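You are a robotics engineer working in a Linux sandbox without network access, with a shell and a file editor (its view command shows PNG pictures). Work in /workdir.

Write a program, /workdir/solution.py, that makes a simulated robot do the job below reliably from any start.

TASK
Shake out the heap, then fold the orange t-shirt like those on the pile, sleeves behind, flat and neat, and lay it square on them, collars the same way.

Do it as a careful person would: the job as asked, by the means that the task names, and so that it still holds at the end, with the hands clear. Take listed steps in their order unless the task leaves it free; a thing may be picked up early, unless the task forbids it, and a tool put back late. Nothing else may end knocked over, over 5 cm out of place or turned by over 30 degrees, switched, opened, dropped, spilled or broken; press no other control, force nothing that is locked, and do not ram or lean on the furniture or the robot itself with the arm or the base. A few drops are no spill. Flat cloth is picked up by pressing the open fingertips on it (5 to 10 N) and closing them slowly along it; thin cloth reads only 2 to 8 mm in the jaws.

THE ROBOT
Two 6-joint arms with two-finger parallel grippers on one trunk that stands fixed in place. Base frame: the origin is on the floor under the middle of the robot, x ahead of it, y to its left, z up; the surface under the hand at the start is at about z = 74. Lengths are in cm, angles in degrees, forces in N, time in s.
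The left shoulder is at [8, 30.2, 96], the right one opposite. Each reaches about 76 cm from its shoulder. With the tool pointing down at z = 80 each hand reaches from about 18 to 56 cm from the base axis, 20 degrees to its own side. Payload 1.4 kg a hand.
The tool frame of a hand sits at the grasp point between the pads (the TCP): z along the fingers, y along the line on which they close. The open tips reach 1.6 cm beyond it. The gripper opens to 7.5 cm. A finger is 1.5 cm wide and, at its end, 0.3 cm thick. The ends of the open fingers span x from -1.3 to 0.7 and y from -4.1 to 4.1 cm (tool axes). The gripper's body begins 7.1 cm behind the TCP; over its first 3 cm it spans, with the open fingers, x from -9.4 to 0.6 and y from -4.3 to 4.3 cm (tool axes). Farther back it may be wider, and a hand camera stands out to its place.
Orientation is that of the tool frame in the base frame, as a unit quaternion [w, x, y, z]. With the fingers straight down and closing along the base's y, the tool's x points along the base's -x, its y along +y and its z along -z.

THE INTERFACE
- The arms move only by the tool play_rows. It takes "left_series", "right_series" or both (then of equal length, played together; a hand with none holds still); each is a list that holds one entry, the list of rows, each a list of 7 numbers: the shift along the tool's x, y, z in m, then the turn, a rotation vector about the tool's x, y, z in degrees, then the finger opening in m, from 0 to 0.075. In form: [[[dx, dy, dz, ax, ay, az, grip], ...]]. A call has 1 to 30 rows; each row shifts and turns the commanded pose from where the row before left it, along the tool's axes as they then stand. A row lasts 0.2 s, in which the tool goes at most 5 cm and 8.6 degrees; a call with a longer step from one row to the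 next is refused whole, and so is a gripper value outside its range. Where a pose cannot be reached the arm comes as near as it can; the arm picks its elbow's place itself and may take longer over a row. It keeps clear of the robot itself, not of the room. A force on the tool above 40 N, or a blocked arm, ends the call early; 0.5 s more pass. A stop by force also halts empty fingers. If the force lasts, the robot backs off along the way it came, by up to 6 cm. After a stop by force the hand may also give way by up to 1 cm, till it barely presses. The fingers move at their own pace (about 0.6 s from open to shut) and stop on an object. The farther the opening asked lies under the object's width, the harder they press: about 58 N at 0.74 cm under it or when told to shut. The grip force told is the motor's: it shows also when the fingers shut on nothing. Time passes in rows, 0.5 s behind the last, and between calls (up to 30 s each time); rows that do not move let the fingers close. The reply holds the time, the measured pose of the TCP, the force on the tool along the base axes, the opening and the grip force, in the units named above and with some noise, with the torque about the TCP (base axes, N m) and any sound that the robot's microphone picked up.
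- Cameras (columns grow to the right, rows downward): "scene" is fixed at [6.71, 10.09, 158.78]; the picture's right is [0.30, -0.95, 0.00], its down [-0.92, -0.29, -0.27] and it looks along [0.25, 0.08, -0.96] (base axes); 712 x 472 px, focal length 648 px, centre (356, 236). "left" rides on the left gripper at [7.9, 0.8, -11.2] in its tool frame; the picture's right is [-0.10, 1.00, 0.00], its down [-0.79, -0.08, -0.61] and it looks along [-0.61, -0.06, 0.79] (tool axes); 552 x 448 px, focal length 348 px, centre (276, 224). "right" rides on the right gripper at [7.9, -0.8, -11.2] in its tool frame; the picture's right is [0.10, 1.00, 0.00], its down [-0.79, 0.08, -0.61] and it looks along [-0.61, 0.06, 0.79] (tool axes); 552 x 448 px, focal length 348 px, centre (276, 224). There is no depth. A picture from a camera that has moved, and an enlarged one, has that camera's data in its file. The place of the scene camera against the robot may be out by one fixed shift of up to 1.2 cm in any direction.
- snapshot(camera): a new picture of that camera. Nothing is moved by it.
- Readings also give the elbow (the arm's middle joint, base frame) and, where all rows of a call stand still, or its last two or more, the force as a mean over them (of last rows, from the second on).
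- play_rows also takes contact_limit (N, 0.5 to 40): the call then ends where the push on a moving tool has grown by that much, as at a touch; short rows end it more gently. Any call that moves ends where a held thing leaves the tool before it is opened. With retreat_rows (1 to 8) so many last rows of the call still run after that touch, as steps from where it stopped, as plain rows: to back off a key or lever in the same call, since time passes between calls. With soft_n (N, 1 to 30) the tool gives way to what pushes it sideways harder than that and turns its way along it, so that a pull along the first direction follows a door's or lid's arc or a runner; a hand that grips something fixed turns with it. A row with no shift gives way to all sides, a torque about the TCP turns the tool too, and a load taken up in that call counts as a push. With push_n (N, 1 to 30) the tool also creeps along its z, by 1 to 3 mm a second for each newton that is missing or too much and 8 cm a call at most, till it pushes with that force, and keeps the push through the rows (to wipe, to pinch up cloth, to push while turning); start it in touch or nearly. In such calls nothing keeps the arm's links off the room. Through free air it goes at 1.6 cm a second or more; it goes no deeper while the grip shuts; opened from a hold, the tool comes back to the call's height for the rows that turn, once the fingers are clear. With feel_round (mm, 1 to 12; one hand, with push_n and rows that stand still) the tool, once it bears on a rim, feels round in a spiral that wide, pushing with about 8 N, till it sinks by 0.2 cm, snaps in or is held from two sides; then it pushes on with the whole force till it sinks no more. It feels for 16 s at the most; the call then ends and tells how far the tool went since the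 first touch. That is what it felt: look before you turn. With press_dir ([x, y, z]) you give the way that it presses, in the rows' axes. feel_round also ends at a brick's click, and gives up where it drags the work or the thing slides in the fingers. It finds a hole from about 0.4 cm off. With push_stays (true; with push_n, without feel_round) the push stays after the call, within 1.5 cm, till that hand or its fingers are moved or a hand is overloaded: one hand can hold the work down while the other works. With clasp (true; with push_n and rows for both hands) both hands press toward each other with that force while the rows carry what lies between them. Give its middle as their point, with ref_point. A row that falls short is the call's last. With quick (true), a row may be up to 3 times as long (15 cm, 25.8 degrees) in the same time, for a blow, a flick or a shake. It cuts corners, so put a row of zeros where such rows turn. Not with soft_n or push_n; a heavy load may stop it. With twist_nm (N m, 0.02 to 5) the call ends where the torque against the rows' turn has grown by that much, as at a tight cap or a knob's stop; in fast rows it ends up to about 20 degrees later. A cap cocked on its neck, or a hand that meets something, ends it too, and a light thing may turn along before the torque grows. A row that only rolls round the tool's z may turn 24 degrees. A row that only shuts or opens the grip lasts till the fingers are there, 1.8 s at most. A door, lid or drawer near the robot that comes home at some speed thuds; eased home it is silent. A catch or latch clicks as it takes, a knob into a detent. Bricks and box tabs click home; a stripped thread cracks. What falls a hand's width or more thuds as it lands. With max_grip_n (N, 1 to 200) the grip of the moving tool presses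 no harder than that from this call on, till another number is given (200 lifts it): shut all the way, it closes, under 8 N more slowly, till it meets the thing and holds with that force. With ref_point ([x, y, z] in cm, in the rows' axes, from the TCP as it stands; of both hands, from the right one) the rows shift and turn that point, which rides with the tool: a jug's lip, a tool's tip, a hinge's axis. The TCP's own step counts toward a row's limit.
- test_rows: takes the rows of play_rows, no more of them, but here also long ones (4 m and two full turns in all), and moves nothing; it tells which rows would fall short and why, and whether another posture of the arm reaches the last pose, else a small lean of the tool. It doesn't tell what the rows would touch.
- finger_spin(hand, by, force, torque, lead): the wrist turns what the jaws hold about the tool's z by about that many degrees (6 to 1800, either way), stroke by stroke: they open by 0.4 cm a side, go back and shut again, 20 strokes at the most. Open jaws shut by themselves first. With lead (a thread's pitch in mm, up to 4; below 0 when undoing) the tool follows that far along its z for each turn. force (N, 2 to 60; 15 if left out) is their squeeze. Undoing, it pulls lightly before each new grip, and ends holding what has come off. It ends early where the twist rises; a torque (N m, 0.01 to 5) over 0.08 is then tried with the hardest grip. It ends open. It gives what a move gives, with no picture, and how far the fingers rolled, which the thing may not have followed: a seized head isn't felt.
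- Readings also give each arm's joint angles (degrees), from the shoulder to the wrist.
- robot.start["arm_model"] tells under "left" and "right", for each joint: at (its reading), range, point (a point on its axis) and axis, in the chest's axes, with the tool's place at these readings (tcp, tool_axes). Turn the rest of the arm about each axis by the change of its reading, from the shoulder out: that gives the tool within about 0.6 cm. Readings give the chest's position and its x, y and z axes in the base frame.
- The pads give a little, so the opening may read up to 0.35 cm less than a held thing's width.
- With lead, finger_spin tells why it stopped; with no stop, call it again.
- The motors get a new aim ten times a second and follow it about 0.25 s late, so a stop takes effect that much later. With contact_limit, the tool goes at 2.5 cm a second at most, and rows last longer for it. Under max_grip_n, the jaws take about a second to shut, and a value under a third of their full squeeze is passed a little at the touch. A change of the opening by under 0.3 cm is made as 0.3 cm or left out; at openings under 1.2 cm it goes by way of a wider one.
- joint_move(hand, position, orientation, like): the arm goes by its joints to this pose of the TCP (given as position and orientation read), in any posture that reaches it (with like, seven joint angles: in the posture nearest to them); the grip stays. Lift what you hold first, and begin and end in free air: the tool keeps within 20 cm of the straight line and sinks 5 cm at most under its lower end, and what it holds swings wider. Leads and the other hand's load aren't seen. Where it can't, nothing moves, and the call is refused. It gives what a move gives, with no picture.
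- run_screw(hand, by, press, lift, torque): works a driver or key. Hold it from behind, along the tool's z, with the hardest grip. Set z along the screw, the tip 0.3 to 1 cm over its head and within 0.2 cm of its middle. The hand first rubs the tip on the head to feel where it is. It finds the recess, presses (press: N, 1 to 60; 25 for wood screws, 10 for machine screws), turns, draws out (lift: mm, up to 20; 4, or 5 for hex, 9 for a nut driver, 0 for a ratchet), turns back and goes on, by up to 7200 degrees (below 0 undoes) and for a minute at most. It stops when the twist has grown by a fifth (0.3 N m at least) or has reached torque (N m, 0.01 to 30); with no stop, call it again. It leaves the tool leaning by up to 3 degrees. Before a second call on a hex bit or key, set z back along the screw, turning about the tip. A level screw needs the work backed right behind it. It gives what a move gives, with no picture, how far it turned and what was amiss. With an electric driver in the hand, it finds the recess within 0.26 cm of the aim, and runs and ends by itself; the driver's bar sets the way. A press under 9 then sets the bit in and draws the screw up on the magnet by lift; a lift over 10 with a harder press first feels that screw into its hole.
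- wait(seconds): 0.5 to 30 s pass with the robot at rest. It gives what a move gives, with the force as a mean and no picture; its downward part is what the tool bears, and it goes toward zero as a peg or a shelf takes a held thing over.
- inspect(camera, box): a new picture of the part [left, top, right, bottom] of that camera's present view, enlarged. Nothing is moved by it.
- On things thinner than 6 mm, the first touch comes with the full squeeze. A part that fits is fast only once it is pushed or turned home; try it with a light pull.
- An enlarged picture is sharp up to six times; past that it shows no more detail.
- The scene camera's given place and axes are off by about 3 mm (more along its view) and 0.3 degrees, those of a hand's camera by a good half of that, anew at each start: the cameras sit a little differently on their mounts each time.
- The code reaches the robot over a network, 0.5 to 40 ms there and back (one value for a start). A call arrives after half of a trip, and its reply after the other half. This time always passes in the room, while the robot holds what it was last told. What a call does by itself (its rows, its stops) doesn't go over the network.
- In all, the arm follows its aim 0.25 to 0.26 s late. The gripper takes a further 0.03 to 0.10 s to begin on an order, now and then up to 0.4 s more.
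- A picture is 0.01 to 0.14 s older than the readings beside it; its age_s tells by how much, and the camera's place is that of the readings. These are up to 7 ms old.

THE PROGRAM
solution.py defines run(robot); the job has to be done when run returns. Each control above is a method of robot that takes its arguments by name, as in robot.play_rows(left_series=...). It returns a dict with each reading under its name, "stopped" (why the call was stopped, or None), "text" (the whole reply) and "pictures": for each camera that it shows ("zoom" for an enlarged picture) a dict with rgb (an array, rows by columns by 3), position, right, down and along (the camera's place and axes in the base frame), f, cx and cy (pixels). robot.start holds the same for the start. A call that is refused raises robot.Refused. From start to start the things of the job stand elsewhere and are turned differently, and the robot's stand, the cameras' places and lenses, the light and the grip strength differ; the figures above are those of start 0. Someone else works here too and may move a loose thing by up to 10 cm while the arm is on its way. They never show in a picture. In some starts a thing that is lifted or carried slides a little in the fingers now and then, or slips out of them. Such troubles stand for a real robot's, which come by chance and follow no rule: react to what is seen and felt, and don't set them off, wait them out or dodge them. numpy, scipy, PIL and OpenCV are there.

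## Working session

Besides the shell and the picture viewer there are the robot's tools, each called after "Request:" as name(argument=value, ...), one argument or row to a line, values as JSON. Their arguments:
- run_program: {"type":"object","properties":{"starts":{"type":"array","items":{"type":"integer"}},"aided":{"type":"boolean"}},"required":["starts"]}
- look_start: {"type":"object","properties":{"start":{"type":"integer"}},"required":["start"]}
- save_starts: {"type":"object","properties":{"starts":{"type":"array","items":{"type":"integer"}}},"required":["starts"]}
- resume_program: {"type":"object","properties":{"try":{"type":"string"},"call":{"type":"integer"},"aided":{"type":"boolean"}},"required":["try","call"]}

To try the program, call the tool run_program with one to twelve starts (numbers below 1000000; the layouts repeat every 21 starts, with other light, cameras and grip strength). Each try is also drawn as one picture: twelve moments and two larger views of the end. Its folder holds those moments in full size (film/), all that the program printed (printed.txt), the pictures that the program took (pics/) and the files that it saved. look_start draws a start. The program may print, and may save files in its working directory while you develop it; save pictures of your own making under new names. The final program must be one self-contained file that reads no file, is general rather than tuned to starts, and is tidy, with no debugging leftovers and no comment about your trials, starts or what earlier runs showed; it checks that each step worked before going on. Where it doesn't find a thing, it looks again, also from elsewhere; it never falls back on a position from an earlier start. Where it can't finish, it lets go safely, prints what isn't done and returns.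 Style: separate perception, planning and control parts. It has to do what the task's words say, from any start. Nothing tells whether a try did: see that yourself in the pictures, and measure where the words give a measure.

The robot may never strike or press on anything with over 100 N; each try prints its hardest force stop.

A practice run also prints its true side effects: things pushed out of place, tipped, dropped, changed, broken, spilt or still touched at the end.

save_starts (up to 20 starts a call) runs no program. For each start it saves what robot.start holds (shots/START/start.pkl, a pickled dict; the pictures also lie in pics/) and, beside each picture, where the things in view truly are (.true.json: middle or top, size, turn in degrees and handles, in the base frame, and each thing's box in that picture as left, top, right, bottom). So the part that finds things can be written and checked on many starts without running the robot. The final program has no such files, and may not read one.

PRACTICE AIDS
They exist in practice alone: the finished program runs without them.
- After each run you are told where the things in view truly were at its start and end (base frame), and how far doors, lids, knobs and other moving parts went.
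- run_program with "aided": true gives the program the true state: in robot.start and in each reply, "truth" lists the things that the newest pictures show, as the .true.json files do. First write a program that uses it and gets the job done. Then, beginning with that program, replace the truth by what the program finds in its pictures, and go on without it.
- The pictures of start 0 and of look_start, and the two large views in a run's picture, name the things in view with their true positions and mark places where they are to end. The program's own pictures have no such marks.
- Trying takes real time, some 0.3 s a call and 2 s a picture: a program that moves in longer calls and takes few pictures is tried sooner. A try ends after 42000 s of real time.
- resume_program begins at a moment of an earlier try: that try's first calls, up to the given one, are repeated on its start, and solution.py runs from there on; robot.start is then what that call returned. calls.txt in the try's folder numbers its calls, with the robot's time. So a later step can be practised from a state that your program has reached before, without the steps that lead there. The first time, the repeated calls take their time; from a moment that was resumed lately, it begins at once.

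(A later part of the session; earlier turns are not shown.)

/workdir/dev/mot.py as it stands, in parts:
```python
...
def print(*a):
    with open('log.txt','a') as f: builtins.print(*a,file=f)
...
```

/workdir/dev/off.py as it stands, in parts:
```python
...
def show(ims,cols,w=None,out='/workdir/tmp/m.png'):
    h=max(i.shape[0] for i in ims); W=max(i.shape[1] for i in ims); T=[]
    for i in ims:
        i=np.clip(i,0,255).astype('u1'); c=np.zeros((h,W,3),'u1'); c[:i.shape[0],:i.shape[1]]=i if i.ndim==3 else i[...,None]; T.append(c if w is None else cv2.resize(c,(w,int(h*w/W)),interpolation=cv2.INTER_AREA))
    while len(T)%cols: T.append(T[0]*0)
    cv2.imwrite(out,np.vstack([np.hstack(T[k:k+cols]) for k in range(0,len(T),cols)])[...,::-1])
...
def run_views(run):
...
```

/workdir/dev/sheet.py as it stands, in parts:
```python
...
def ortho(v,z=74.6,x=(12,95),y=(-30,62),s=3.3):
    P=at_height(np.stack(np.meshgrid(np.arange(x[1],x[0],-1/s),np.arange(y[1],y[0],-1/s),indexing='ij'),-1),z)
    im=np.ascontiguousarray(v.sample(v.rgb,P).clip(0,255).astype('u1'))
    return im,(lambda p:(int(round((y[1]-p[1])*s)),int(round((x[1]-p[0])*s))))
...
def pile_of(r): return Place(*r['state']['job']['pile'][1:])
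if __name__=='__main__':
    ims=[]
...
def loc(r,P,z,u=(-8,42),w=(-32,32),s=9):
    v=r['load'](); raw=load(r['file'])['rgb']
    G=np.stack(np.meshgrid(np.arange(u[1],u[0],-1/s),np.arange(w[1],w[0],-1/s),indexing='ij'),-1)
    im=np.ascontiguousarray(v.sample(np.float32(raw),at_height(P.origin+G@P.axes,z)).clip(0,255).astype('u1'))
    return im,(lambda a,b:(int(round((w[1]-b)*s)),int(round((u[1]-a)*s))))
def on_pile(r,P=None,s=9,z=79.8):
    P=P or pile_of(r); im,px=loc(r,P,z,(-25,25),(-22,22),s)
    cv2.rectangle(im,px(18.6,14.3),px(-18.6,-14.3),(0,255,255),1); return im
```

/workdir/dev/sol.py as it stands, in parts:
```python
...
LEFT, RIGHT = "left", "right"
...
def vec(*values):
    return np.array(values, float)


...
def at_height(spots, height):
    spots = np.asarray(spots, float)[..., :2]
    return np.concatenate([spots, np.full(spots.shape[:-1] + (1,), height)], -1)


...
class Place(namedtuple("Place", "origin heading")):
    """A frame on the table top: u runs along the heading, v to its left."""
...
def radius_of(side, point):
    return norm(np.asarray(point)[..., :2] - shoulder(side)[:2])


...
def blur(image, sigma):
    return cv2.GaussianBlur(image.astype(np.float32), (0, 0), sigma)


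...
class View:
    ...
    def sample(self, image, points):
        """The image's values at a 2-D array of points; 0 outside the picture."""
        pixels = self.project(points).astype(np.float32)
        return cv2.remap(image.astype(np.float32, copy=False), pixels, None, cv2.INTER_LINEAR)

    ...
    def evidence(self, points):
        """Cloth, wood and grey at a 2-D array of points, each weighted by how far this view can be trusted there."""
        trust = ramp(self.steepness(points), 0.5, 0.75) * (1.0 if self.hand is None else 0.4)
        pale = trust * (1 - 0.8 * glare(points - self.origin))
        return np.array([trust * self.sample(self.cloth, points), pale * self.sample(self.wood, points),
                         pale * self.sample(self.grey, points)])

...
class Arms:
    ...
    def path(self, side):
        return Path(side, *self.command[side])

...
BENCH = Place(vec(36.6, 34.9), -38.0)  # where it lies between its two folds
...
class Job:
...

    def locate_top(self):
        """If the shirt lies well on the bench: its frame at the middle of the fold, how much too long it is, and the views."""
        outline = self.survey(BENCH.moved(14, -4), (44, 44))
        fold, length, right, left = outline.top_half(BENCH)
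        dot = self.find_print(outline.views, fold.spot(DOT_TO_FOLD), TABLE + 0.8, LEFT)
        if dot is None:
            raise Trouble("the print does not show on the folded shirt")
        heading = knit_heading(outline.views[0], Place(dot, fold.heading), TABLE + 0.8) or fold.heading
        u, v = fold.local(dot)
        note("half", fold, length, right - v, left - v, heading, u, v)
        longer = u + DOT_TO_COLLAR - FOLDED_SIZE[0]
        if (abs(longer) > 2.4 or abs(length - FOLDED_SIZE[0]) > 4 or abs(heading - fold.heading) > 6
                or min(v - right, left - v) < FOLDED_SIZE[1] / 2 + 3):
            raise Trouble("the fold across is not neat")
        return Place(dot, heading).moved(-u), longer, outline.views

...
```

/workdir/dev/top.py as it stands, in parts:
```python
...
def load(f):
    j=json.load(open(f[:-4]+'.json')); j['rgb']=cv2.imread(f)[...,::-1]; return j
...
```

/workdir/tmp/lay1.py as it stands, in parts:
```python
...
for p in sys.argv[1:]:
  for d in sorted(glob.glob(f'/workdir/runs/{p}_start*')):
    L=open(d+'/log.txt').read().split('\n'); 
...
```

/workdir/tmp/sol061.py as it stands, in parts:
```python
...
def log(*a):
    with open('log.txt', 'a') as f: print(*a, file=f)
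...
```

View /workdir/runs/061_start159/film.png

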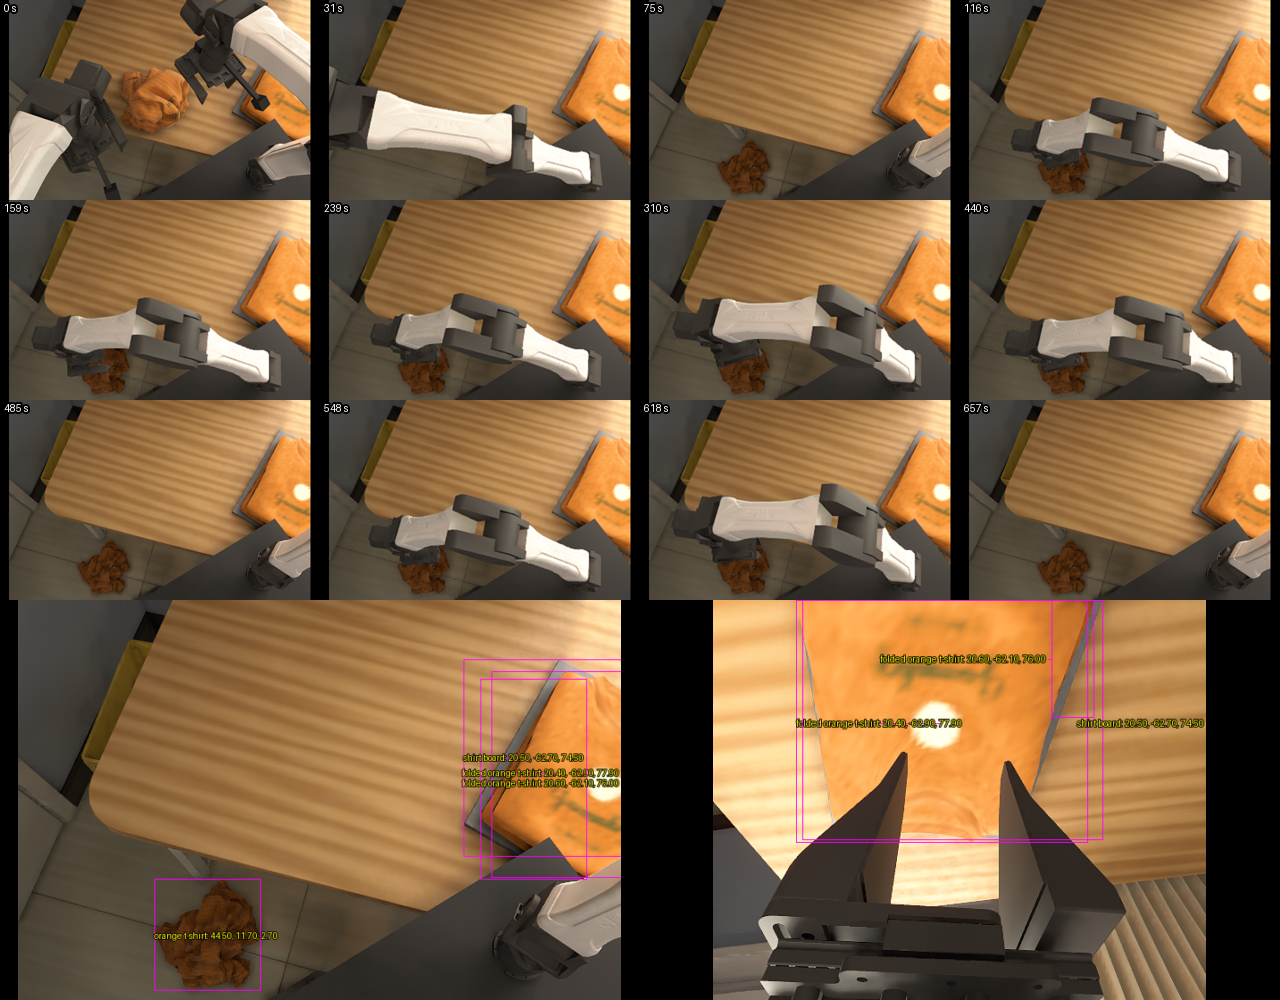

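```bash
cd /workdir && cat dev/off.py; cat tmp/pc4.py; cat > tmp/p153.py <<'EOF'
import sys; sys.path.insert(0,'/workdir/dev')
from sheet import *
R=run_views('061_start153'); ims=[]
for r in R:
    if r['call'] in (2,4,5,87,89,91):
        v=r['load'](); im,px=ortho(v,78.9,(20,85),(-68,-3),6); ims.append(im)
        P=at_height(np.stack(np.meshgrid(np.arange(85,20,-1/6),np.arange(-3,-68,-1/6),indexing='ij'),-1),78.9)
        e=v.evidence(P); e=e/max(e.max(),1e-3); ims.append(np.ascontiguousarray((np.moveaxis(e,0,-1)*255).astype('u1')))
show(ims,4)
EOF
rm -f tmp/m.png; python3 tmp/p153.py; grep -E "lettering" runs/06[01]_start*/log.txt runs/05[89]_start*/log.txt | awk '{printf "%s %s %s | ", $1,$3,$4}' | sed 's/runs\/..._start//g; s/\/log.txt://g'
```

```text
import sys,json,glob,pickle,os,time; sys.path.insert(0,'/workdir/dev')
from sol import *
np.set_printoptions(suppress=True,precision=1,linewidth=200)
CAM={LEFT:(vec(7.9,.8,-11.2),np.array([[-.1,.995,0],[-.79,-.08,-.61],[-.61,-.06,.79]])),RIGHT:(vec(7.9,-.8,-11.2),np.array([[.1,.995,0],[-.79,.08,-.61],[-.61,.06,.79]]))}
def load(f):
    j=json.load(open(f[:-4]+'.json')); j['rgb']=cv2.imread(f)[...,::-1].copy(); return j
def view(f,gap=0.0,side=None,wood=None):
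    p=load(f); side=side or next((a for a in SIDES if f.endswith(a+'.png')),None)
    if side is None: return View(p,None,wood)
    A=np.array([p['right'],p['down'],p['along']]); U,_,V=np.linalg.svd(A.T@CAM[side][1]); F=U@V
    return View(p,(vec(*p['position'])-F@CAM[side][0],F,gap),wood)
def paint(v):
    c=v.cloth[...,None]*vec(255,80,0)+v.wood[...,None]*vec(60,160,60)+v.grey[...,None]*vec(110,110,130)
    return np.clip(c,0,255).astype('u1')
def show(ims,cols,w=None,out='/workdir/tmp/m.png'):
    h=max(i.shape[0] for i in ims); W=max(i.shape[1] for i in ims); T=[]
    for i in ims:
        i=np.clip(i,0,255).astype('u1'); c=np.zeros((h,W,3),'u1'); c[:i.shape[0],:i.shape[1]]=i if i.ndim==3 else i[...,None]; T.append(c if w is None else cv2.resize(c,(w,int(h*w/W)),interpolation=cv2.INTER_AREA))
    while len(T)%cols: T.append(T[0]*0)
    cv2.imwrite(out,np.vstack([np.hstack(T[k:k+cols]) for k in range(0,len(T),cols)])[...,::-1])
def truth(s):
    "things by name for a layout"
    out={}
    for k in (s,s%21,s%21+21):
        for f in sorted(glob.glob(f'/workdir/shots/{k}/pics/*.true.json')):
            for t in json.load(open(f))['things']:
                n=t['name']+(' low' if t['name'].startswith('folded') and t['centre'][2]<77 else ''); out.setdefault(n,t)
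    return out
def true_pile(s):
    T=truth(s); t=T.get('folded orange t-shirt') or T.get('shirt board')
    return None if t is None else Place(vec(*t['centre'][:2]),t['yaw']+90)
def true_pile(s):
    T=truth(s); t=T.get('folded orange t-shirt') or T.get('shirt board')
    for f in [] if t else glob.glob('/workdir/runs/030_start*/data.pkl'):
        if int(f.split('start')[1].split('/')[0])%21==s%21:
            for e in pickle.load(open(f,'rb')):
                if e[0]=='truth':
                    for x in e[2] or []:
                        if x['name'].startswith('folded') and x['centre'][2]>77: t=t or x
    return None if t is None else Place(vec(*t['centre'][:2]),t['yaw']+90)
def run_views(run):
    "the Views of a dev run, with their records"
    out=[]
    R=pickle.load(open(f'/workdir/runs/{run}/views.pkl','rb')); F=sorted(glob.glob(f'/workdir/runs/{run}/pics/*.png'))
    for r,f in zip(R,F[len(F)-len(R):]):
        assert f.endswith(('zoom' if r['zoom'] else r['camera'])+'.png'),f
        r['load']=(lambda f=f,r=r,wood='run': View(load(f),r['hand'],r['wood'] if isinstance(wood,str) else wood)); r['file']=f; out.append(r)
    return out
import sys,re; sys.path.insert(0,'/workdir/dev')
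from off import *
rows=[]
for f in sorted(glob.glob('/workdir/runs/0[456]*_start*/log.txt')):
    T=open(f).read()
    for blk in T.split('   push [')[1:]:
        p=vec(*map(float,blk.split(']')[0].split()))
        m=re.search(r'\[_feel_table.*\| r \[(.*?)\] e\[(.*?)\].*F\[(.*?)\].*\n   sag (\S+)',blk)
        if not m: continue
        z0=float(m[1].split()[2]); S=re.findall(r'\[push_pile.*\| r \[(.*?)\] e\[(.*?)\].*F\[(.*?)\].*\n   step',blk)
        rows.append((p[3],float(m[4]),f"{f[14:17]}_{f[23:26]} n{p[3]:+.0f} sag {m[4]:>5} F{m[3].split()[2]:>2} e{m[2].split()[2]} | "+' '.join(f"{float(a.split()[2])-z0:+.1f}/{c.split()[2]}" for a,b,c in S)))
for r in sorted(rows):
    if int(r[2][:3])>=52: print(r[2])
139 5.85 0.58 | 140 5.03 0.79 | 141 5.5 2.04 | 141 5.44 1.78 | 142 5.32 1.3 | 143 5.29 0.75 | 144 4.49 0.57 | 145 4.4 1.0 | 146 4.31 1.26 | 147 5.95 0.81 | 148 4.83 0.71 | 149 4.94 3.05 | 150 5.19 0.72 | 150 4.8 0.74 | 151 3.53 2.96 | 151 3.39 3.12 | 152 4.89 0.69 | 153 2.42 0.0 | 154 4.42 0.6 | 155 4.73 0.85 | 156 7.21 0.83 | 157 3.43 3.4 | 158 5.6 0.61 | 159 0.0 2.51 | 159 5.21 3.04 | 160 4.41 2.74 | 160 4.43 3.01 | 161 5.72 0.59 | 162 4.81 1.18 | 113 5.65 0.65 | 114 4.14 0.7 | 115 4.49 0.95 | 116 4.73 1.54 | 118 4.25 1.6 | 119 3.77 0.85 | 120 4.58 3.33 | 121 4.35 0.79 | 122 3.37 0.0 | 122 3.41 2.35 | 123 4.78 1.56 | 124 5.6 0.64 | 125 4.76 2.64 | 126 5.13 1.03 | 126 5.59 0.97 | 127 5.13 0.6 | 128 6.24 1.03 | 129 4.51 0.89 | 130 5.09 0.87 | 131 5.62 0.27 | 131 5.22 0.71 | 132 2.59 0.0 | 132 4.54 2.96 | 133 5.72 0.73 | 134 4.03 0.0 | 135 5.18 0.88 | 136 3.8 1.71 | 137 4.5 2.36 | 
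```

View /workdir/tmp/m.png

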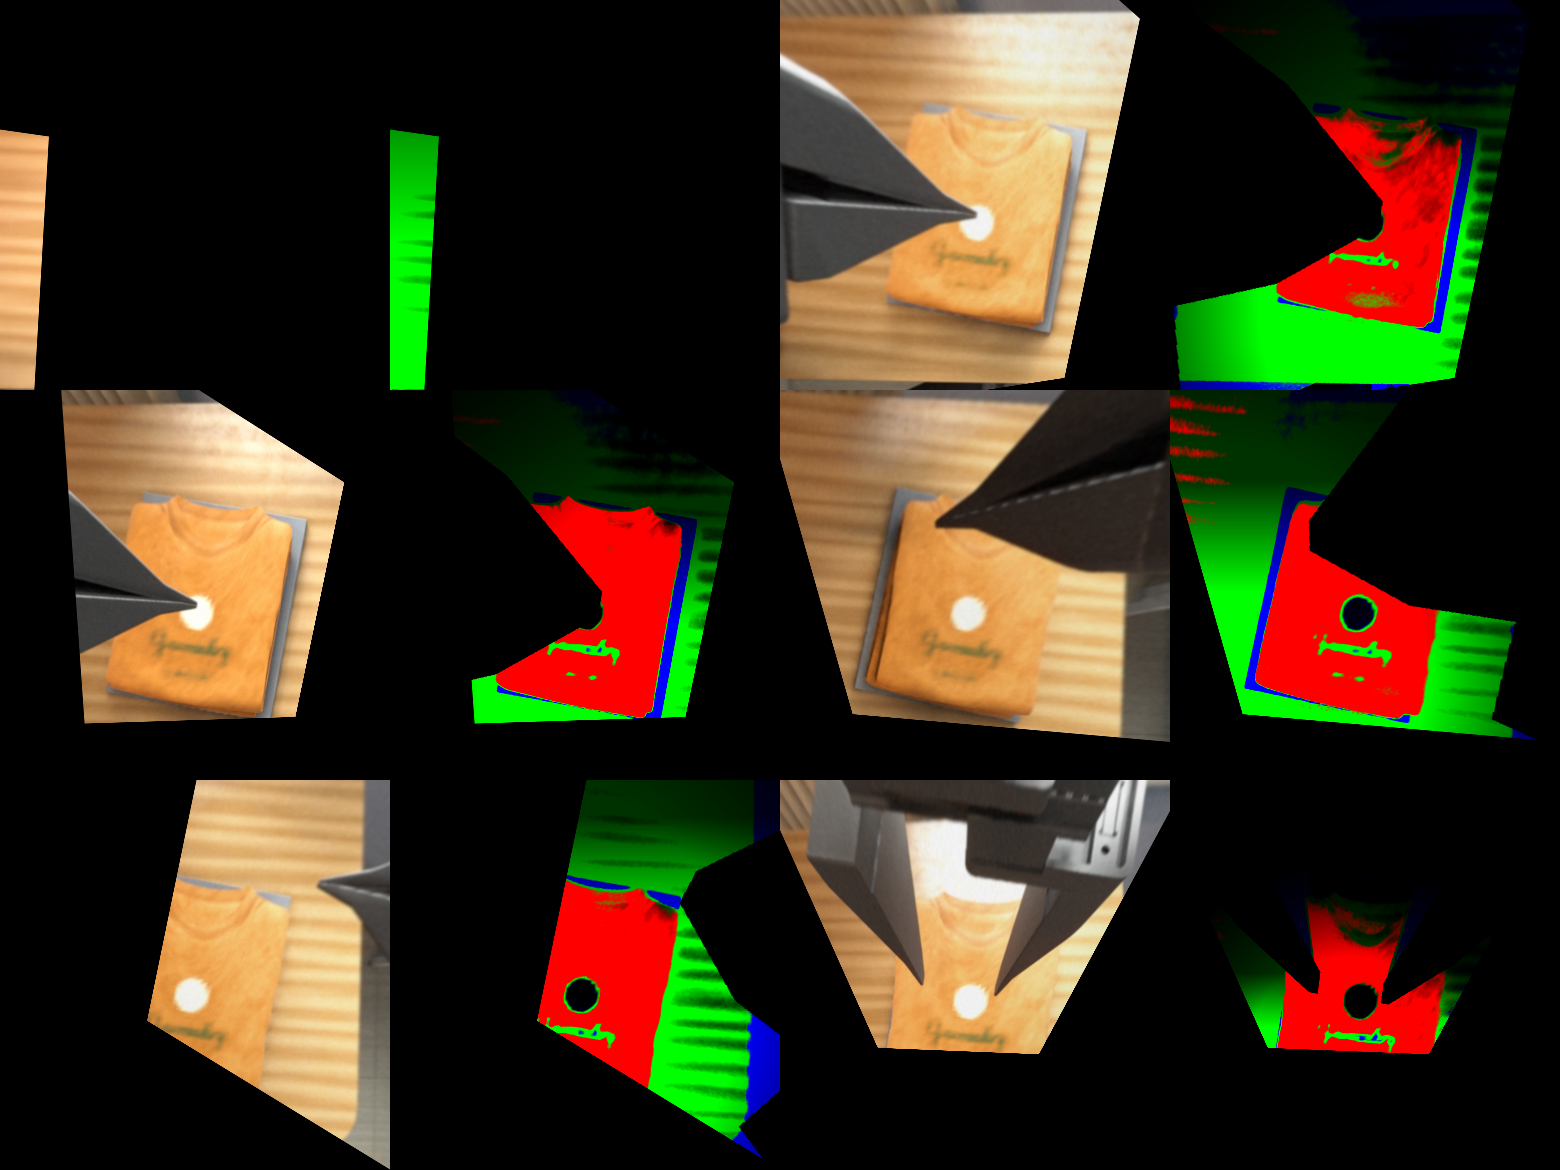

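```bash
cd /workdir && for s in 155 162; do echo == $s; awk '/   half/{n++} n>=2' runs/061_start$s/log.txt | awk '/pat</{exit} {print}' | cut -c1-200; done
```

```text
== 155
   half (33.7,37.1,-39.6) 37.93 -23.81 21.38 -39.56 17.6 -1.27
#185 [travel<hover<pinch] 5s t=312.6 | l [25.  24.3 78.3] e[-0.2  0.   0.7] 1d F[1 1 1] g7.01 | r [44.2  9.1 78.4] e[-0.4 -0.2  0.9] 1d F[ 1 -1  2] g6.99
#186 see left
   hover l [25.1 24.3] c50 yaw -22 lean 7 shift [0. 1.]
#187 see right
   hover r [45.1  9.2] c60 yaw -10 lean 23 shift [1.9 1.4]
#188 [press_and_close<pinch<take_side_line] 82s t=317.4 | l [24.8 23.  76. ] e[ 0.6 -0.5  0.8] 1d F[ 2 -2  9] g0.76 | r [42.3  7.2 76.3] e[1.6 1.5 4.3] 5d F[ 0  0 13] g0.84
   ridge Ridge(half=np.float64(12.102744488428586), twists=(np.float64(-84.69168879208732), np.float64(-69.90236757569564)))
#189 [carry<take_side_line<lay_on_pile] 74s t=321.2 | l [ 28.5  28.3 122.6] e[-0.  -0.8 -0.8] 3d F[ 2  0 -2] g0.74 | r [ 46.5  13.4 119.6] e[-0.6  0.7 -3.3] 5d F[-1  1 -2] g0.74
#190 [carry<lay_on_pile<fold] 72s t=325.1 | l [ 30.5  -7.3 125.7] e[ 1.   0.5 -0.5] 3d F[ 2 -2  3] g0.7 | r [ 51.4 -17.6 125.5] e[-0.4  0.2 -0.4] 2d F[-7  2 -7] g0.74
#191 [carry<lay_on_pile<fold] 47s t=327.7 | l [ 25.  -21.9 124.9] e[ 2.4  0.6 -0.1] 4d F[ 3  4 -6] g0.7 | r [ 47.2 -31.6 124.6] e[-1.   1.6 -0.4] 6d F[-1  1  1] g0.74
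#192 [carry<lay_on_pile<fold] 125s t=334.4 | l [ 29.6 -10.8  98.3] e[ 1.5 -0.3  1.1] 3d F[ 1  2 -2] g0.68 | r [ 52.4 -19.5  95.5] e[-1.6  0.9 -1.4] 7d F[5 2 2] g0.72
#193 [carry<lay_on_pile<fold] 49s t=336.9 | l [ 24.4 -25.8  83.5] e[ 2.1 -0.4  1.5] 4d F[ 3 -4  2] g0.68 | r [ 47.4 -34.5  82.7] e[-1.2  1.   0.7] 3d F[-9  6  1] g0.72
#194 see scene
   dot 1.13 [ 43.5 -18.2  81.9]
   knit -16.82 6.02
   laid [-0.1  2.1  1. ]
#195 [carry<lay_on_pile<fold] 47s t=340.0 | l [ 28.2 -11.6 119.8] e[ 1.  -0.1 -1.5] 4d F[ 0  1 -3] g0.68 | r [ 50.1 -20.2 119.4] e[-1.2  1.2 -1.8] 5d F[-2  1 -2] g0.7
#196 [carry<lay_on_pile<fold] 31s t=342.4 | l [ 24.1 -23.  124.3] e[ 2.   0.6 -0.7] 3d F[ 2  5 -6] g0.68 | r [ 46.4 -33.  124.7] e[-1.4  1.5 -0.4] 4d F[-6  5 -7] g0.7
#197 [carry<lay_on_pile<fold] 87s t=349.2 | l [ 29.  -13.6  96.8] e[ 1.7 -0.1  0.9] 4d F[1 2 0] g0.67 | r [ 51.5 -23.   94.8] e[-1.6  0.7 -1. ] 5d F[4 1 1] g0.7
#198 [carry<lay_on_pile<fold] 28s t=351.3 | l [ 24.2 -26.8  84.1] e[ 2.  -0.5  2.1] 5d F[1 0 2] g0.67 | r [ 46.9 -36.2  82.7] e[-1.2  0.5  0.8] 4d F[-1  1  2] g0.7
#199 see scene
   dot 1.2 [ 43.  -20.2  81.9]
   knit -16.32 8.07
   laid [0.2 0.2 1.5]
#200 [let_go<lay_on_pile<fold] 15s t=352.8 | l [ 22.5 -25.1  87.2] e[ 0.6  0.1 -2.1] 1d F[-1 -1 -2] g2.96 | r [ 47.5 -36.7  88.5] e[ 0.6 -0.1 -0.8] 1d F[1 0 0] g3.0
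#201 [travel<park<pat_down] 6s t=356.1 | l [18.5 53.5 99.8] e[ 0.3  0.5 -0.2] 2d F[1 3 3] g4.46
== 162
   half (34.5,36.5,-36.1) 37.7 -23.09 24.42 -40.09 18.82 -1.75
#166 [travel<hover<pinch] 3s t=280.5 | l [25.9 24.7 78. ] e[-0.4  0.1  0.4] 2d F[0 0 1] g7.03 | r [44.8  9.5 78.2] e[-0.6  0.1  0.9] 2d F[0 1 1] g6.95
#167 see left
   hover l [26.4 24.4] c50 yaw -60 lean 8 shift [-0.3 -0.2]
#168 see right
   hover r [46.3  9.1] c60 yaw -21 lean 37 shift [ 0.4 -0.5]
#169 [press_and_close<pinch<take_side_line] 69s t=285.2 | l [26.4 24.7 75.4] e[ 1.9 -0.8  0.2] 4d F[ 0 -2  2] g0.23 | r [45.2 10.4 76.5] e[3.  3.  5.5] 10d F[ 1  2 12] g0.75
#170 [let_go<pinch<take_side_line] 23s t=286.5 | l [24.8 25.1 82.2] e[ 1.4 -0.7 -0.3] 3d F[-1 -2 -1] g3.02
#171 [travel<hover<pinch] 23s t=287.9 | l [26.2 24.4 77.8] e[-0.2 -0.2  0.2] 2d F[0 0 1] g7.03
#172 see left
   hover l [26.6 24.2] c50 yaw -71 lean 15 shift [-1.  -0.8]
#173 [press_and_close<pinch<take_side_line] 77s t=292.4 | l [27.1 25.2 75.4] e[ 1.9 -0.6  0.2] 3d F[ 3 -2  1] g0.34
   ridge Ridge(half=np.float64(11.933353373222404), twists=(np.float64(-108.0077690675761), np.float64(-69.49290347528198)))
#174 [carry<take_side_line<lay_on_pile] 67s t=296.6 | l [ 30.   28.6 122.4] e[-0.1 -0.5 -1. ] 3d F[ 0  0 -3] g0.23 | r [ 48.2  13.1 119.7] e[ 0.1  0.5 -3.2] 4d F[ 0  1 -2] g0.69
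#175 [carry<lay_on_pile<fold] 41s t=299.7 | l [ 38.   -7.3 124.7] e[ 0.2  0.3 -1.2] 3d F[-1  5 -6] g0.23 | r [ 57.3 -21.7 125.7] e[-0.4  0.1 -0.1] 1d F[-6  0 -5] g0.69
#176 [carry<lay_on_pile<fold] 38s t=302.5 | l [ 30.2 -19.9 122.7] e[ 2.  -0.3 -2.2] 4d F[ 5 -6  4] g0.23 | r [ 50.6 -35.2 123.9] e[ 0.   0.7 -1.2] 4d F[-3  2 -3] g0.68
#177 [carry<lay_on_pile<fold] 97s t=309.1 | l [37.4 -9.5 98.3] e[ 0.9 -0.2  1.3] 2d F[2 0 2] g0.23 | r [ 59.  -24.3  95.6] e[-0.3  0.6 -1.2] 2d F[6 0 2] g0.67
#178 [carry<lay_on_pile<fold] 39s t=311.4 | l [ 28.1 -22.7  82.9] e[ 0.9 -0.3  0.8] 1d F[-4 11 -2] g0.23 | r [ 49.6 -37.8  82.2] e[-0.7  0.5  0.3] 3d F[ 4 -1  2] g0.68
#179 see scene
   dot 0.96 [ 46.8 -22.3  81.9]
   knit -22.44 7.91
   laid [-3.  -1.5  9.5]
#180 [carry<lay_on_pile<fold] 47s t=314.6 | l [ 35.4 -10.9 118.8] e[ 0.7 -0.5 -2.3] 3d F[ 2 -1 -4] g0.23 | r [ 56.  -24.8 119.1] e[-0.4  0.5 -2.1] 5d F[3 2 2] g0.67
#181 [carry<lay_on_pile<fold] 22s t=317.0 | l [ 31.3 -18.9 123.7] e[ 1.2  0.2 -1. ] 2d F[ 5 -1  0] g0.23 | r [ 51.1 -35.2 124. ] e[-0.6  1.6 -1.1] 5d F[-3  3 -1] g0.66
#182 [carry<lay_on_pile<fold] 71s t=323.7 | l [40.  -9.8 98. ] e[ 0.7 -0.3  1. ] 2d F[1 1 0] g0.23 | r [ 60.6 -26.4  95.3] e[-0.3  0.8 -1.6] 3d F[7 1 1] g0.66
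#183 [carry<lay_on_pile<fold] 31s t=326.1 | l [ 30.6 -21.6  83.7] e[ 1.3 -0.2  1.7] 2d F[0 1 2] g0.23 | r [ 51.2 -38.5  82.7] e[-0.1  0.6  0.7] 1d F[-6  4  0] g0.67
#184 see scene
   dot 0.96 [ 49.3 -22.8  81.9]
   knit -26.94 5.25
   laid [-0.6 -0.4  5. ]
#185 [let_go<lay_on_pile<fold] 19s t=327.5 | l [ 29.8 -20.6  87.6] e[ 1.  -0.3 -1.6] 1d F[ 0 -1 -2] g3.02 | r [ 50.5 -38.6  88.3] e[ 0.4  0.3 -1. ] 1d F[ 0  1 -1] g2.97
#186 [travel<park<pat_down] 10s t=330.7 | l [18.4 53.6 99.7] e[ 0.2  0.7 -0.3] 1d F[2 4 2] g4.53
```

```bash
cd /workdir && cat > tmp/pin1.py <<'EOF'
import sys,re; sys.path.insert(0,'/workdir/dev')
from off import *
rows=[]
for f in sorted(glob.glob('/workdir/runs/0[56]*_start*/log.txt')):
    if int(f[14:17])<58: continue
    L=open(f).read().split('\n'); prev=''
    for l in L:
        if '[press_and_close' in l:
            who=re.search(r'pinch<(\w+)',l)[1]
            for m in re.finditer(r'\| ([lr]) \[(.*?)\] e\[(.*?)\] (\d+)d F\[(.*?)\] g(\S+)',l):
                p,e,F=(vec(*map(float,m[k].split())) for k in (2,3,5)); side=LEFT if m[1]=='l' else RIGHT
                rows.append((who,m[1],f[14:17]+'_'+f[23:26],radius_of(side,p),p[2],e[2],F[2],float(m[6]),'let_go<pinch' in prev))
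        if l.startswith('#') and 'see' not in l and 'hover' not in l: prev=l
pickle.dump(rows,open('/workdir/tmp/pins.pkl','wb'))
for r in sorted([r for r in rows if r[0]==sys.argv[1] and r[1]==sys.argv[2]],key=lambda r:r[6]): print('%s r%.0f z%.1f e%.1f F%.0f g%.2f %s'%(r[2:8]+('retry'*r[8],)))
EOF
python3 tmp/pin1.py take_side_line l | paste - - -; echo; python3 tmp/pin1.py take_side_line r | paste - - -
```

```text
058_116 r22 z75.6 e0.6 F-1 g0.42 	061_162 r22 z75.4 e0.2 F1 g0.34 retry	061_162 r21 z75.4 e0.2 F2 g0.23 
058_116 r23 z75.5 e0.7 F3 g0.49 retry	058_122 r23 z75.8 e0.6 F3 g0.57 	060_139 r23 z75.7 e0.4 F3 g0.40 
060_141 r24 z75.5 e0.4 F3 g0.51 	061_157 r23 z76.2 e1.0 F3 g0.65 	058_118 r24 z75.7 e0.6 F4 g0.57 
060_139 r23 z75.6 e0.7 F4 g0.49 retry	061_156 r23 z76.0 e0.8 F4 g0.49 	061_160 r23 z75.7 e0.5 F4 g0.67 
058_123 r24 z75.9 e0.8 F6 g0.62 	060_143 r24 z75.8 e0.6 F6 g0.45 	060_144 r21 z75.9 e0.6 F6 g0.65 
060_148 r23 z76.0 e0.9 F6 g0.54 	061_152 r21 z75.9 e0.6 F6 g0.53 	061_154 r22 z75.8 e0.5 F6 g0.47 
061_158 r23 z75.8 e0.5 F6 g0.53 	061_161 r24 z76.0 e0.8 F6 g0.63 	058_124 r24 z76.2 e1.1 F7 g0.73 
059_126 r23 z76.1 e1.0 F7 g0.65 	059_127 r23 z75.9 e0.7 F7 g0.35 	059_133 r23 z75.8 e0.6 F7 g0.64 
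060_140 r23 z76.0 e0.8 F7 g0.37 	060_149 r23 z76.2 e1.1 F7 g0.36 	060_149 r24 z76.3 e1.3 F7 g0.49 
059_129 r21 z76.0 e0.7 F8 g0.66 	059_130 r24 z76.1 e1.0 F8 g0.64 	059_135 r23 z75.9 e0.8 F8 g0.51 
060_140 r25 z76.0 e1.3 F8 g0.39 retry	060_142 r23 z76.2 e1.0 F8 g0.66 	061_151 r22 z76.0 e0.8 F8 g0.70 
059_134 r21 z76.0 e0.7 F9 g0.78 	060_142 r22 z76.2 e1.0 F9 g0.19 	060_146 r20 z76.0 e0.6 F9 g0.40 
060_147 r23 z76.0 e0.9 F9 g0.64 	061_155 r20 z76.0 e0.8 F9 g0.76 	058_125 r23 z76.1 e1.0 F10 g0.63 
059_136 r23 z76.1 e0.9 F10 g0.63 	060_142 r22 z76.2 e1.4 F10 g6.22 retry	060_147 r23 z76.0 e0.9 F10 g0.62 
058_121 r25 z76.2 e1.3 F11 g0.46 	059_127 r24 z76.0 e1.3 F11 g0.35 retry	059_128 r23 z76.2 e1.0 F11 g0.39 
060_145 r24 z76.2 e1.0 F11 g0.59 	060_146 r21 z76.0 e1.0 F11 g0.48 retry	060_149 r24 z76.2 e1.4 F12 g0.46 retry
058_113 r23 z76.2 e1.0 F13 g0.74 	059_128 r24 z76.1 e1.3 F15 g0.64 retry	058_121 r26 z76.3 e1.7 F16 g0.78 retry

060_144 r56 z75.9 e4.9 F8 g0.61 	060_147 r57 z75.8 e5.0 F8 g0.64 	058_116 r55 z75.9 e4.5 F9 g0.75 
059_126 r58 z75.8 e5.2 F9 g0.68 	059_128 r57 z75.9 e5.0 F9 g0.49 	059_129 r55 z75.3 e4.1 F9 g0.60 
059_133 r58 z75.7 e5.1 F9 g0.67 	060_142 r58 z76.0 e5.2 F9 g0.71 	060_145 r59 z76.2 e5.7 F9 g0.61 
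059_134 r55 z75.8 e4.8 F10 g0.61 	059_136 r57 z76.0 e5.3 F10 g0.67 	060_140 r58 z76.2 e5.6 F10 g0.61 
060_143 r59 z76.4 e5.8 F10 g0.70 	060_146 r54 z76.1 e4.6 F10 g0.42 	060_147 r57 z75.8 e5.2 F10 g0.62 
060_148 r57 z75.7 e4.9 F10 g0.48 	060_149 r57 z76.0 e5.3 F10 g0.53 	060_149 r58 z76.0 e5.4 F10 g0.72 
061_156 r57 z76.2 e5.5 F10 g0.65 	061_157 r57 z76.1 e5.4 F10 g0.79 	058_113 r54 z76.0 e4.7 F11 g0.70 
058_118 r58 z76.8 e6.1 F11 g0.62 	058_121 r56 z76.1 e5.1 F11 g0.70 	058_122 r57 z76.3 e5.4 F11 g0.65 
058_123 r56 z75.9 e5.0 F11 g0.67 	058_125 r54 z76.1 e4.8 F11 g0.69 	059_127 r56 z75.7 e4.7 F11 g0.70 
059_135 r58 z76.3 e5.7 F11 g0.68 	060_141 r59 z76.5 e5.9 F11 g0.68 	060_142 r54 z76.2 e5.0 F11 g0.92 
060_146 r54 z76.0 e5.2 F11 g0.61 retry	061_152 r54 z76.0 e4.9 F11 g0.46 	061_158 r58 z75.8 e5.2 F11 g0.65 
061_161 r59 z76.2 e5.7 F11 g0.75 	058_124 r57 z76.2 e5.5 F12 g0.69 	059_130 r57 z76.4 e5.7 F12 g0.67 
060_139 r59 z76.8 e6.2 F12 g0.40 	060_139 r58 z76.8 e6.4 F12 g0.73 retry	061_151 r56 z76.4 e5.5 F12 g0.78 
061_154 r56 z75.8 e4.9 F12 g0.65 	061_160 r59 z76.8 e6.3 F12 g0.62 	061_162 r56 z76.5 e5.5 F12 g0.75 
061_155 r52 z76.3 e4.3 F13 g0.84 		
```

```bash
cd /workdir && cat > tmp/p155.py <<'EOF'
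import sys; sys.path.insert(0,'/workdir/dev')
from sheet import *
ims=[]
for run,calls in (('061_start155',(184,186,187,194,199)),('061_start162',(165,167,168,179,184))):
    R=run_views(run)
    last=[r for r in R if r['call']<=calls[0] and r['camera']=='scene' and not r['zoom']][-1]
    ims.append(loc(last,BENCH,74.8,(-8,46),(-36,36),7)[0])
    for r in R:
        if r['call'] in calls[3:]:
            ims.append(on_pile(r,s=9,z=81))
    ims.append(cv2.resize(cv2.imread(sorted(glob.glob(f'/workdir/runs/{run}/pics/*right.png'))[-1])[...,::-1],(504,409)))
show(ims,4)
EOF
rm -f tmp/m.png; python3 tmp/p155.py; ls runs/061_start155/film
```

```text
00_0s.png
01_25s.png
02_56s.png
03_88s.png
04_116s.png
05_160s.png
06_186s.png
07_226s.png
08_278s.png
09_321s.png
10_370s.png
11_400s.png
```

View /workdir/tmp/m.png

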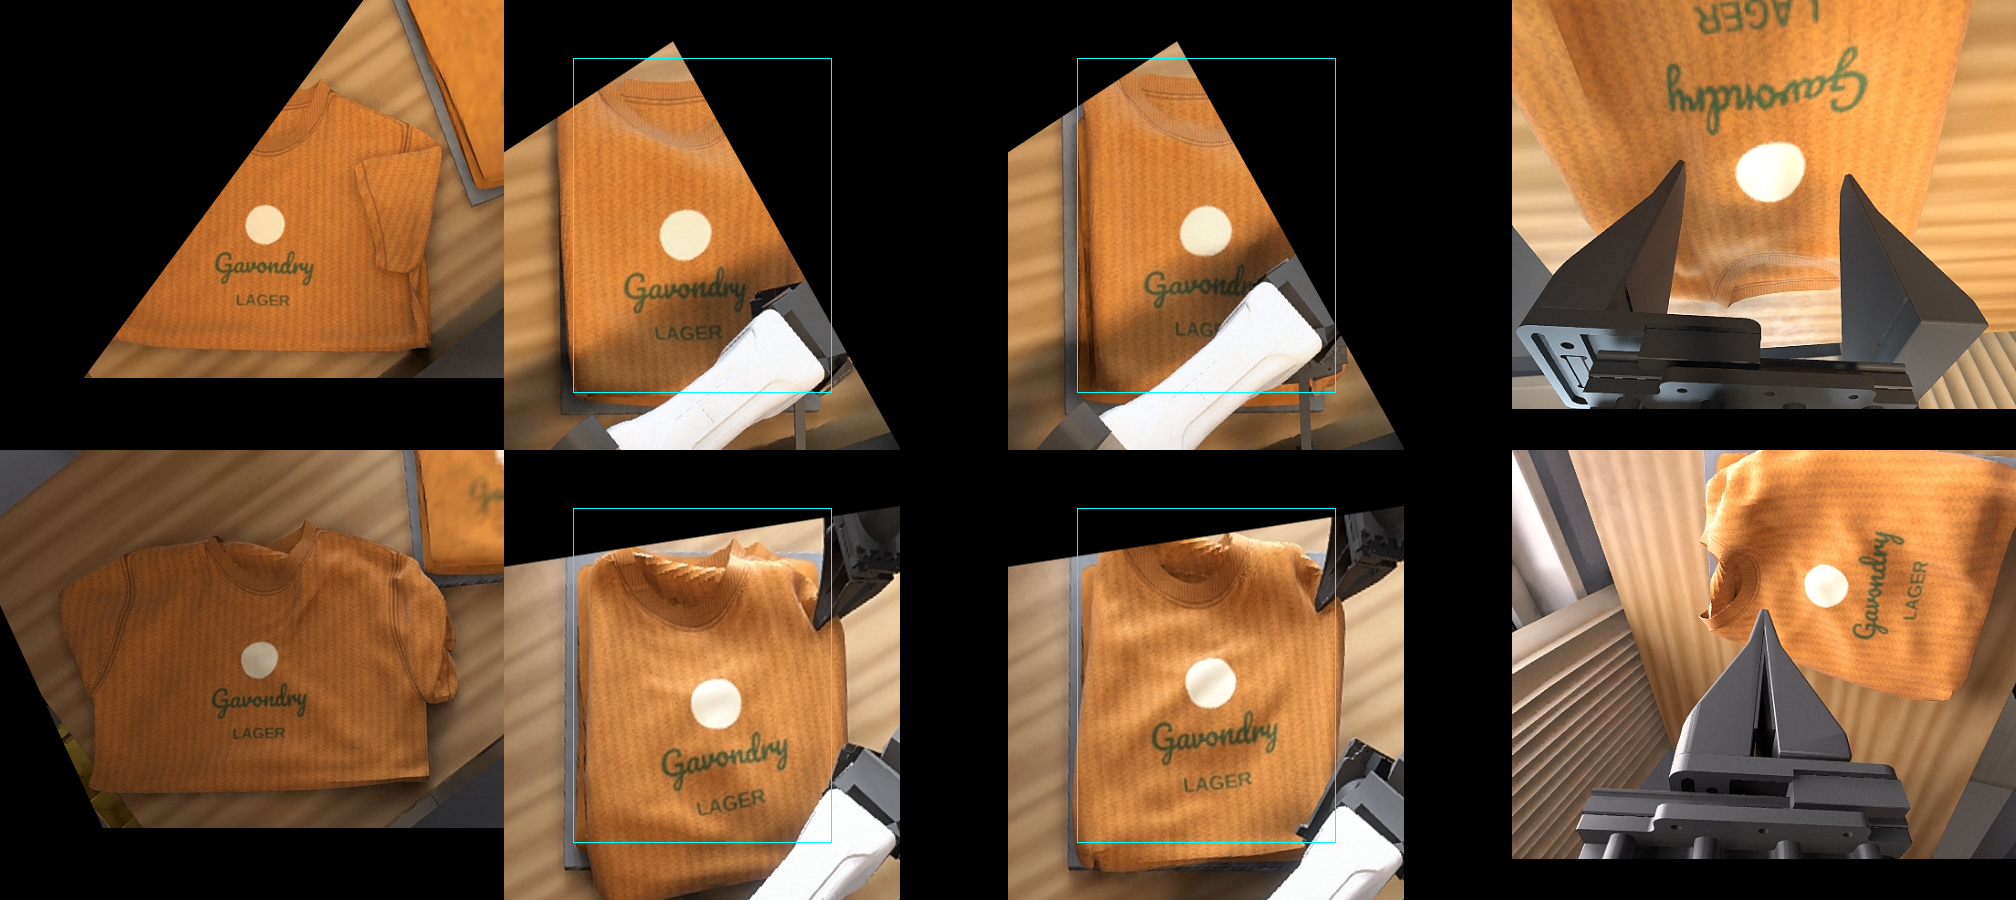

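```bash
cd /workdir && cat > tmp/fb.py <<'EOF'
import sys,re; sys.path.insert(0,'/workdir/dev')
from sheet import *
def mosaic(rs,P,u,w,s,z=74.6):
    G=at_height(P.origin+np.stack(np.meshgrid(np.arange(u[1],u[0],-1/s),np.arange(w[1],w[0],-1/s),indexing='ij'),-1)@P.axes,z)
    out=np.zeros(G.shape[:2]+(3,),'u1'); got=np.zeros(G.shape[:2],bool)
    for r in rs:
        if r['zoom']: continue
        v=r['load'](); m=(v.sample(v.free,G)>.9)&~got
        if r['camera']=='scene': m&=blur(v.sample(v.grey,G),8)<.9
        out[m]=v.sample(np.float32(load(r['file'])['rgb']),G).clip(0,255).astype('u1')[m]; got|=m
    return out
if __name__=='__main__':
  ims=[]
  for d in sorted(sum((glob.glob(f'/workdir/runs/{p}') for p in sys.argv[1:]),[])):
    run=d.split('/')[-1]; R=run_views(run)
    ks=[k for k,r in enumerate(R) if 'locate_top' in r['who']]
    if not ks: continue
    k=ks[0]; b=[]
    while k<len(R) and 'locate_top' in R[k]['who']: b.append(R[k]); k+=1
    k=max(k for k,r in enumerate(R[:ks[0]]) if r['camera']=='scene' and not r['zoom']); a=[]
    while 'spread' in R[k]['who']: a.append(R[k]); k+=1
    for rs,P,u in ((a,Place(vec(24,16),0.),(26,76)),(b,BENCH,(-6,44))):
        im=mosaic(rs,P,u,(-37,37),6.5); cv2.putText(im,run.split('start')[1]+' '+' '.join(r['camera'][0] for r in rs if not r['zoom']),(4,14),0,.5,(255,255,255),1); ims.append(im)
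  show(ims,4)
EOF
rm -f tmp/m.png; python3 tmp/fb.py '061_start*'
```

```text
(no output)
```

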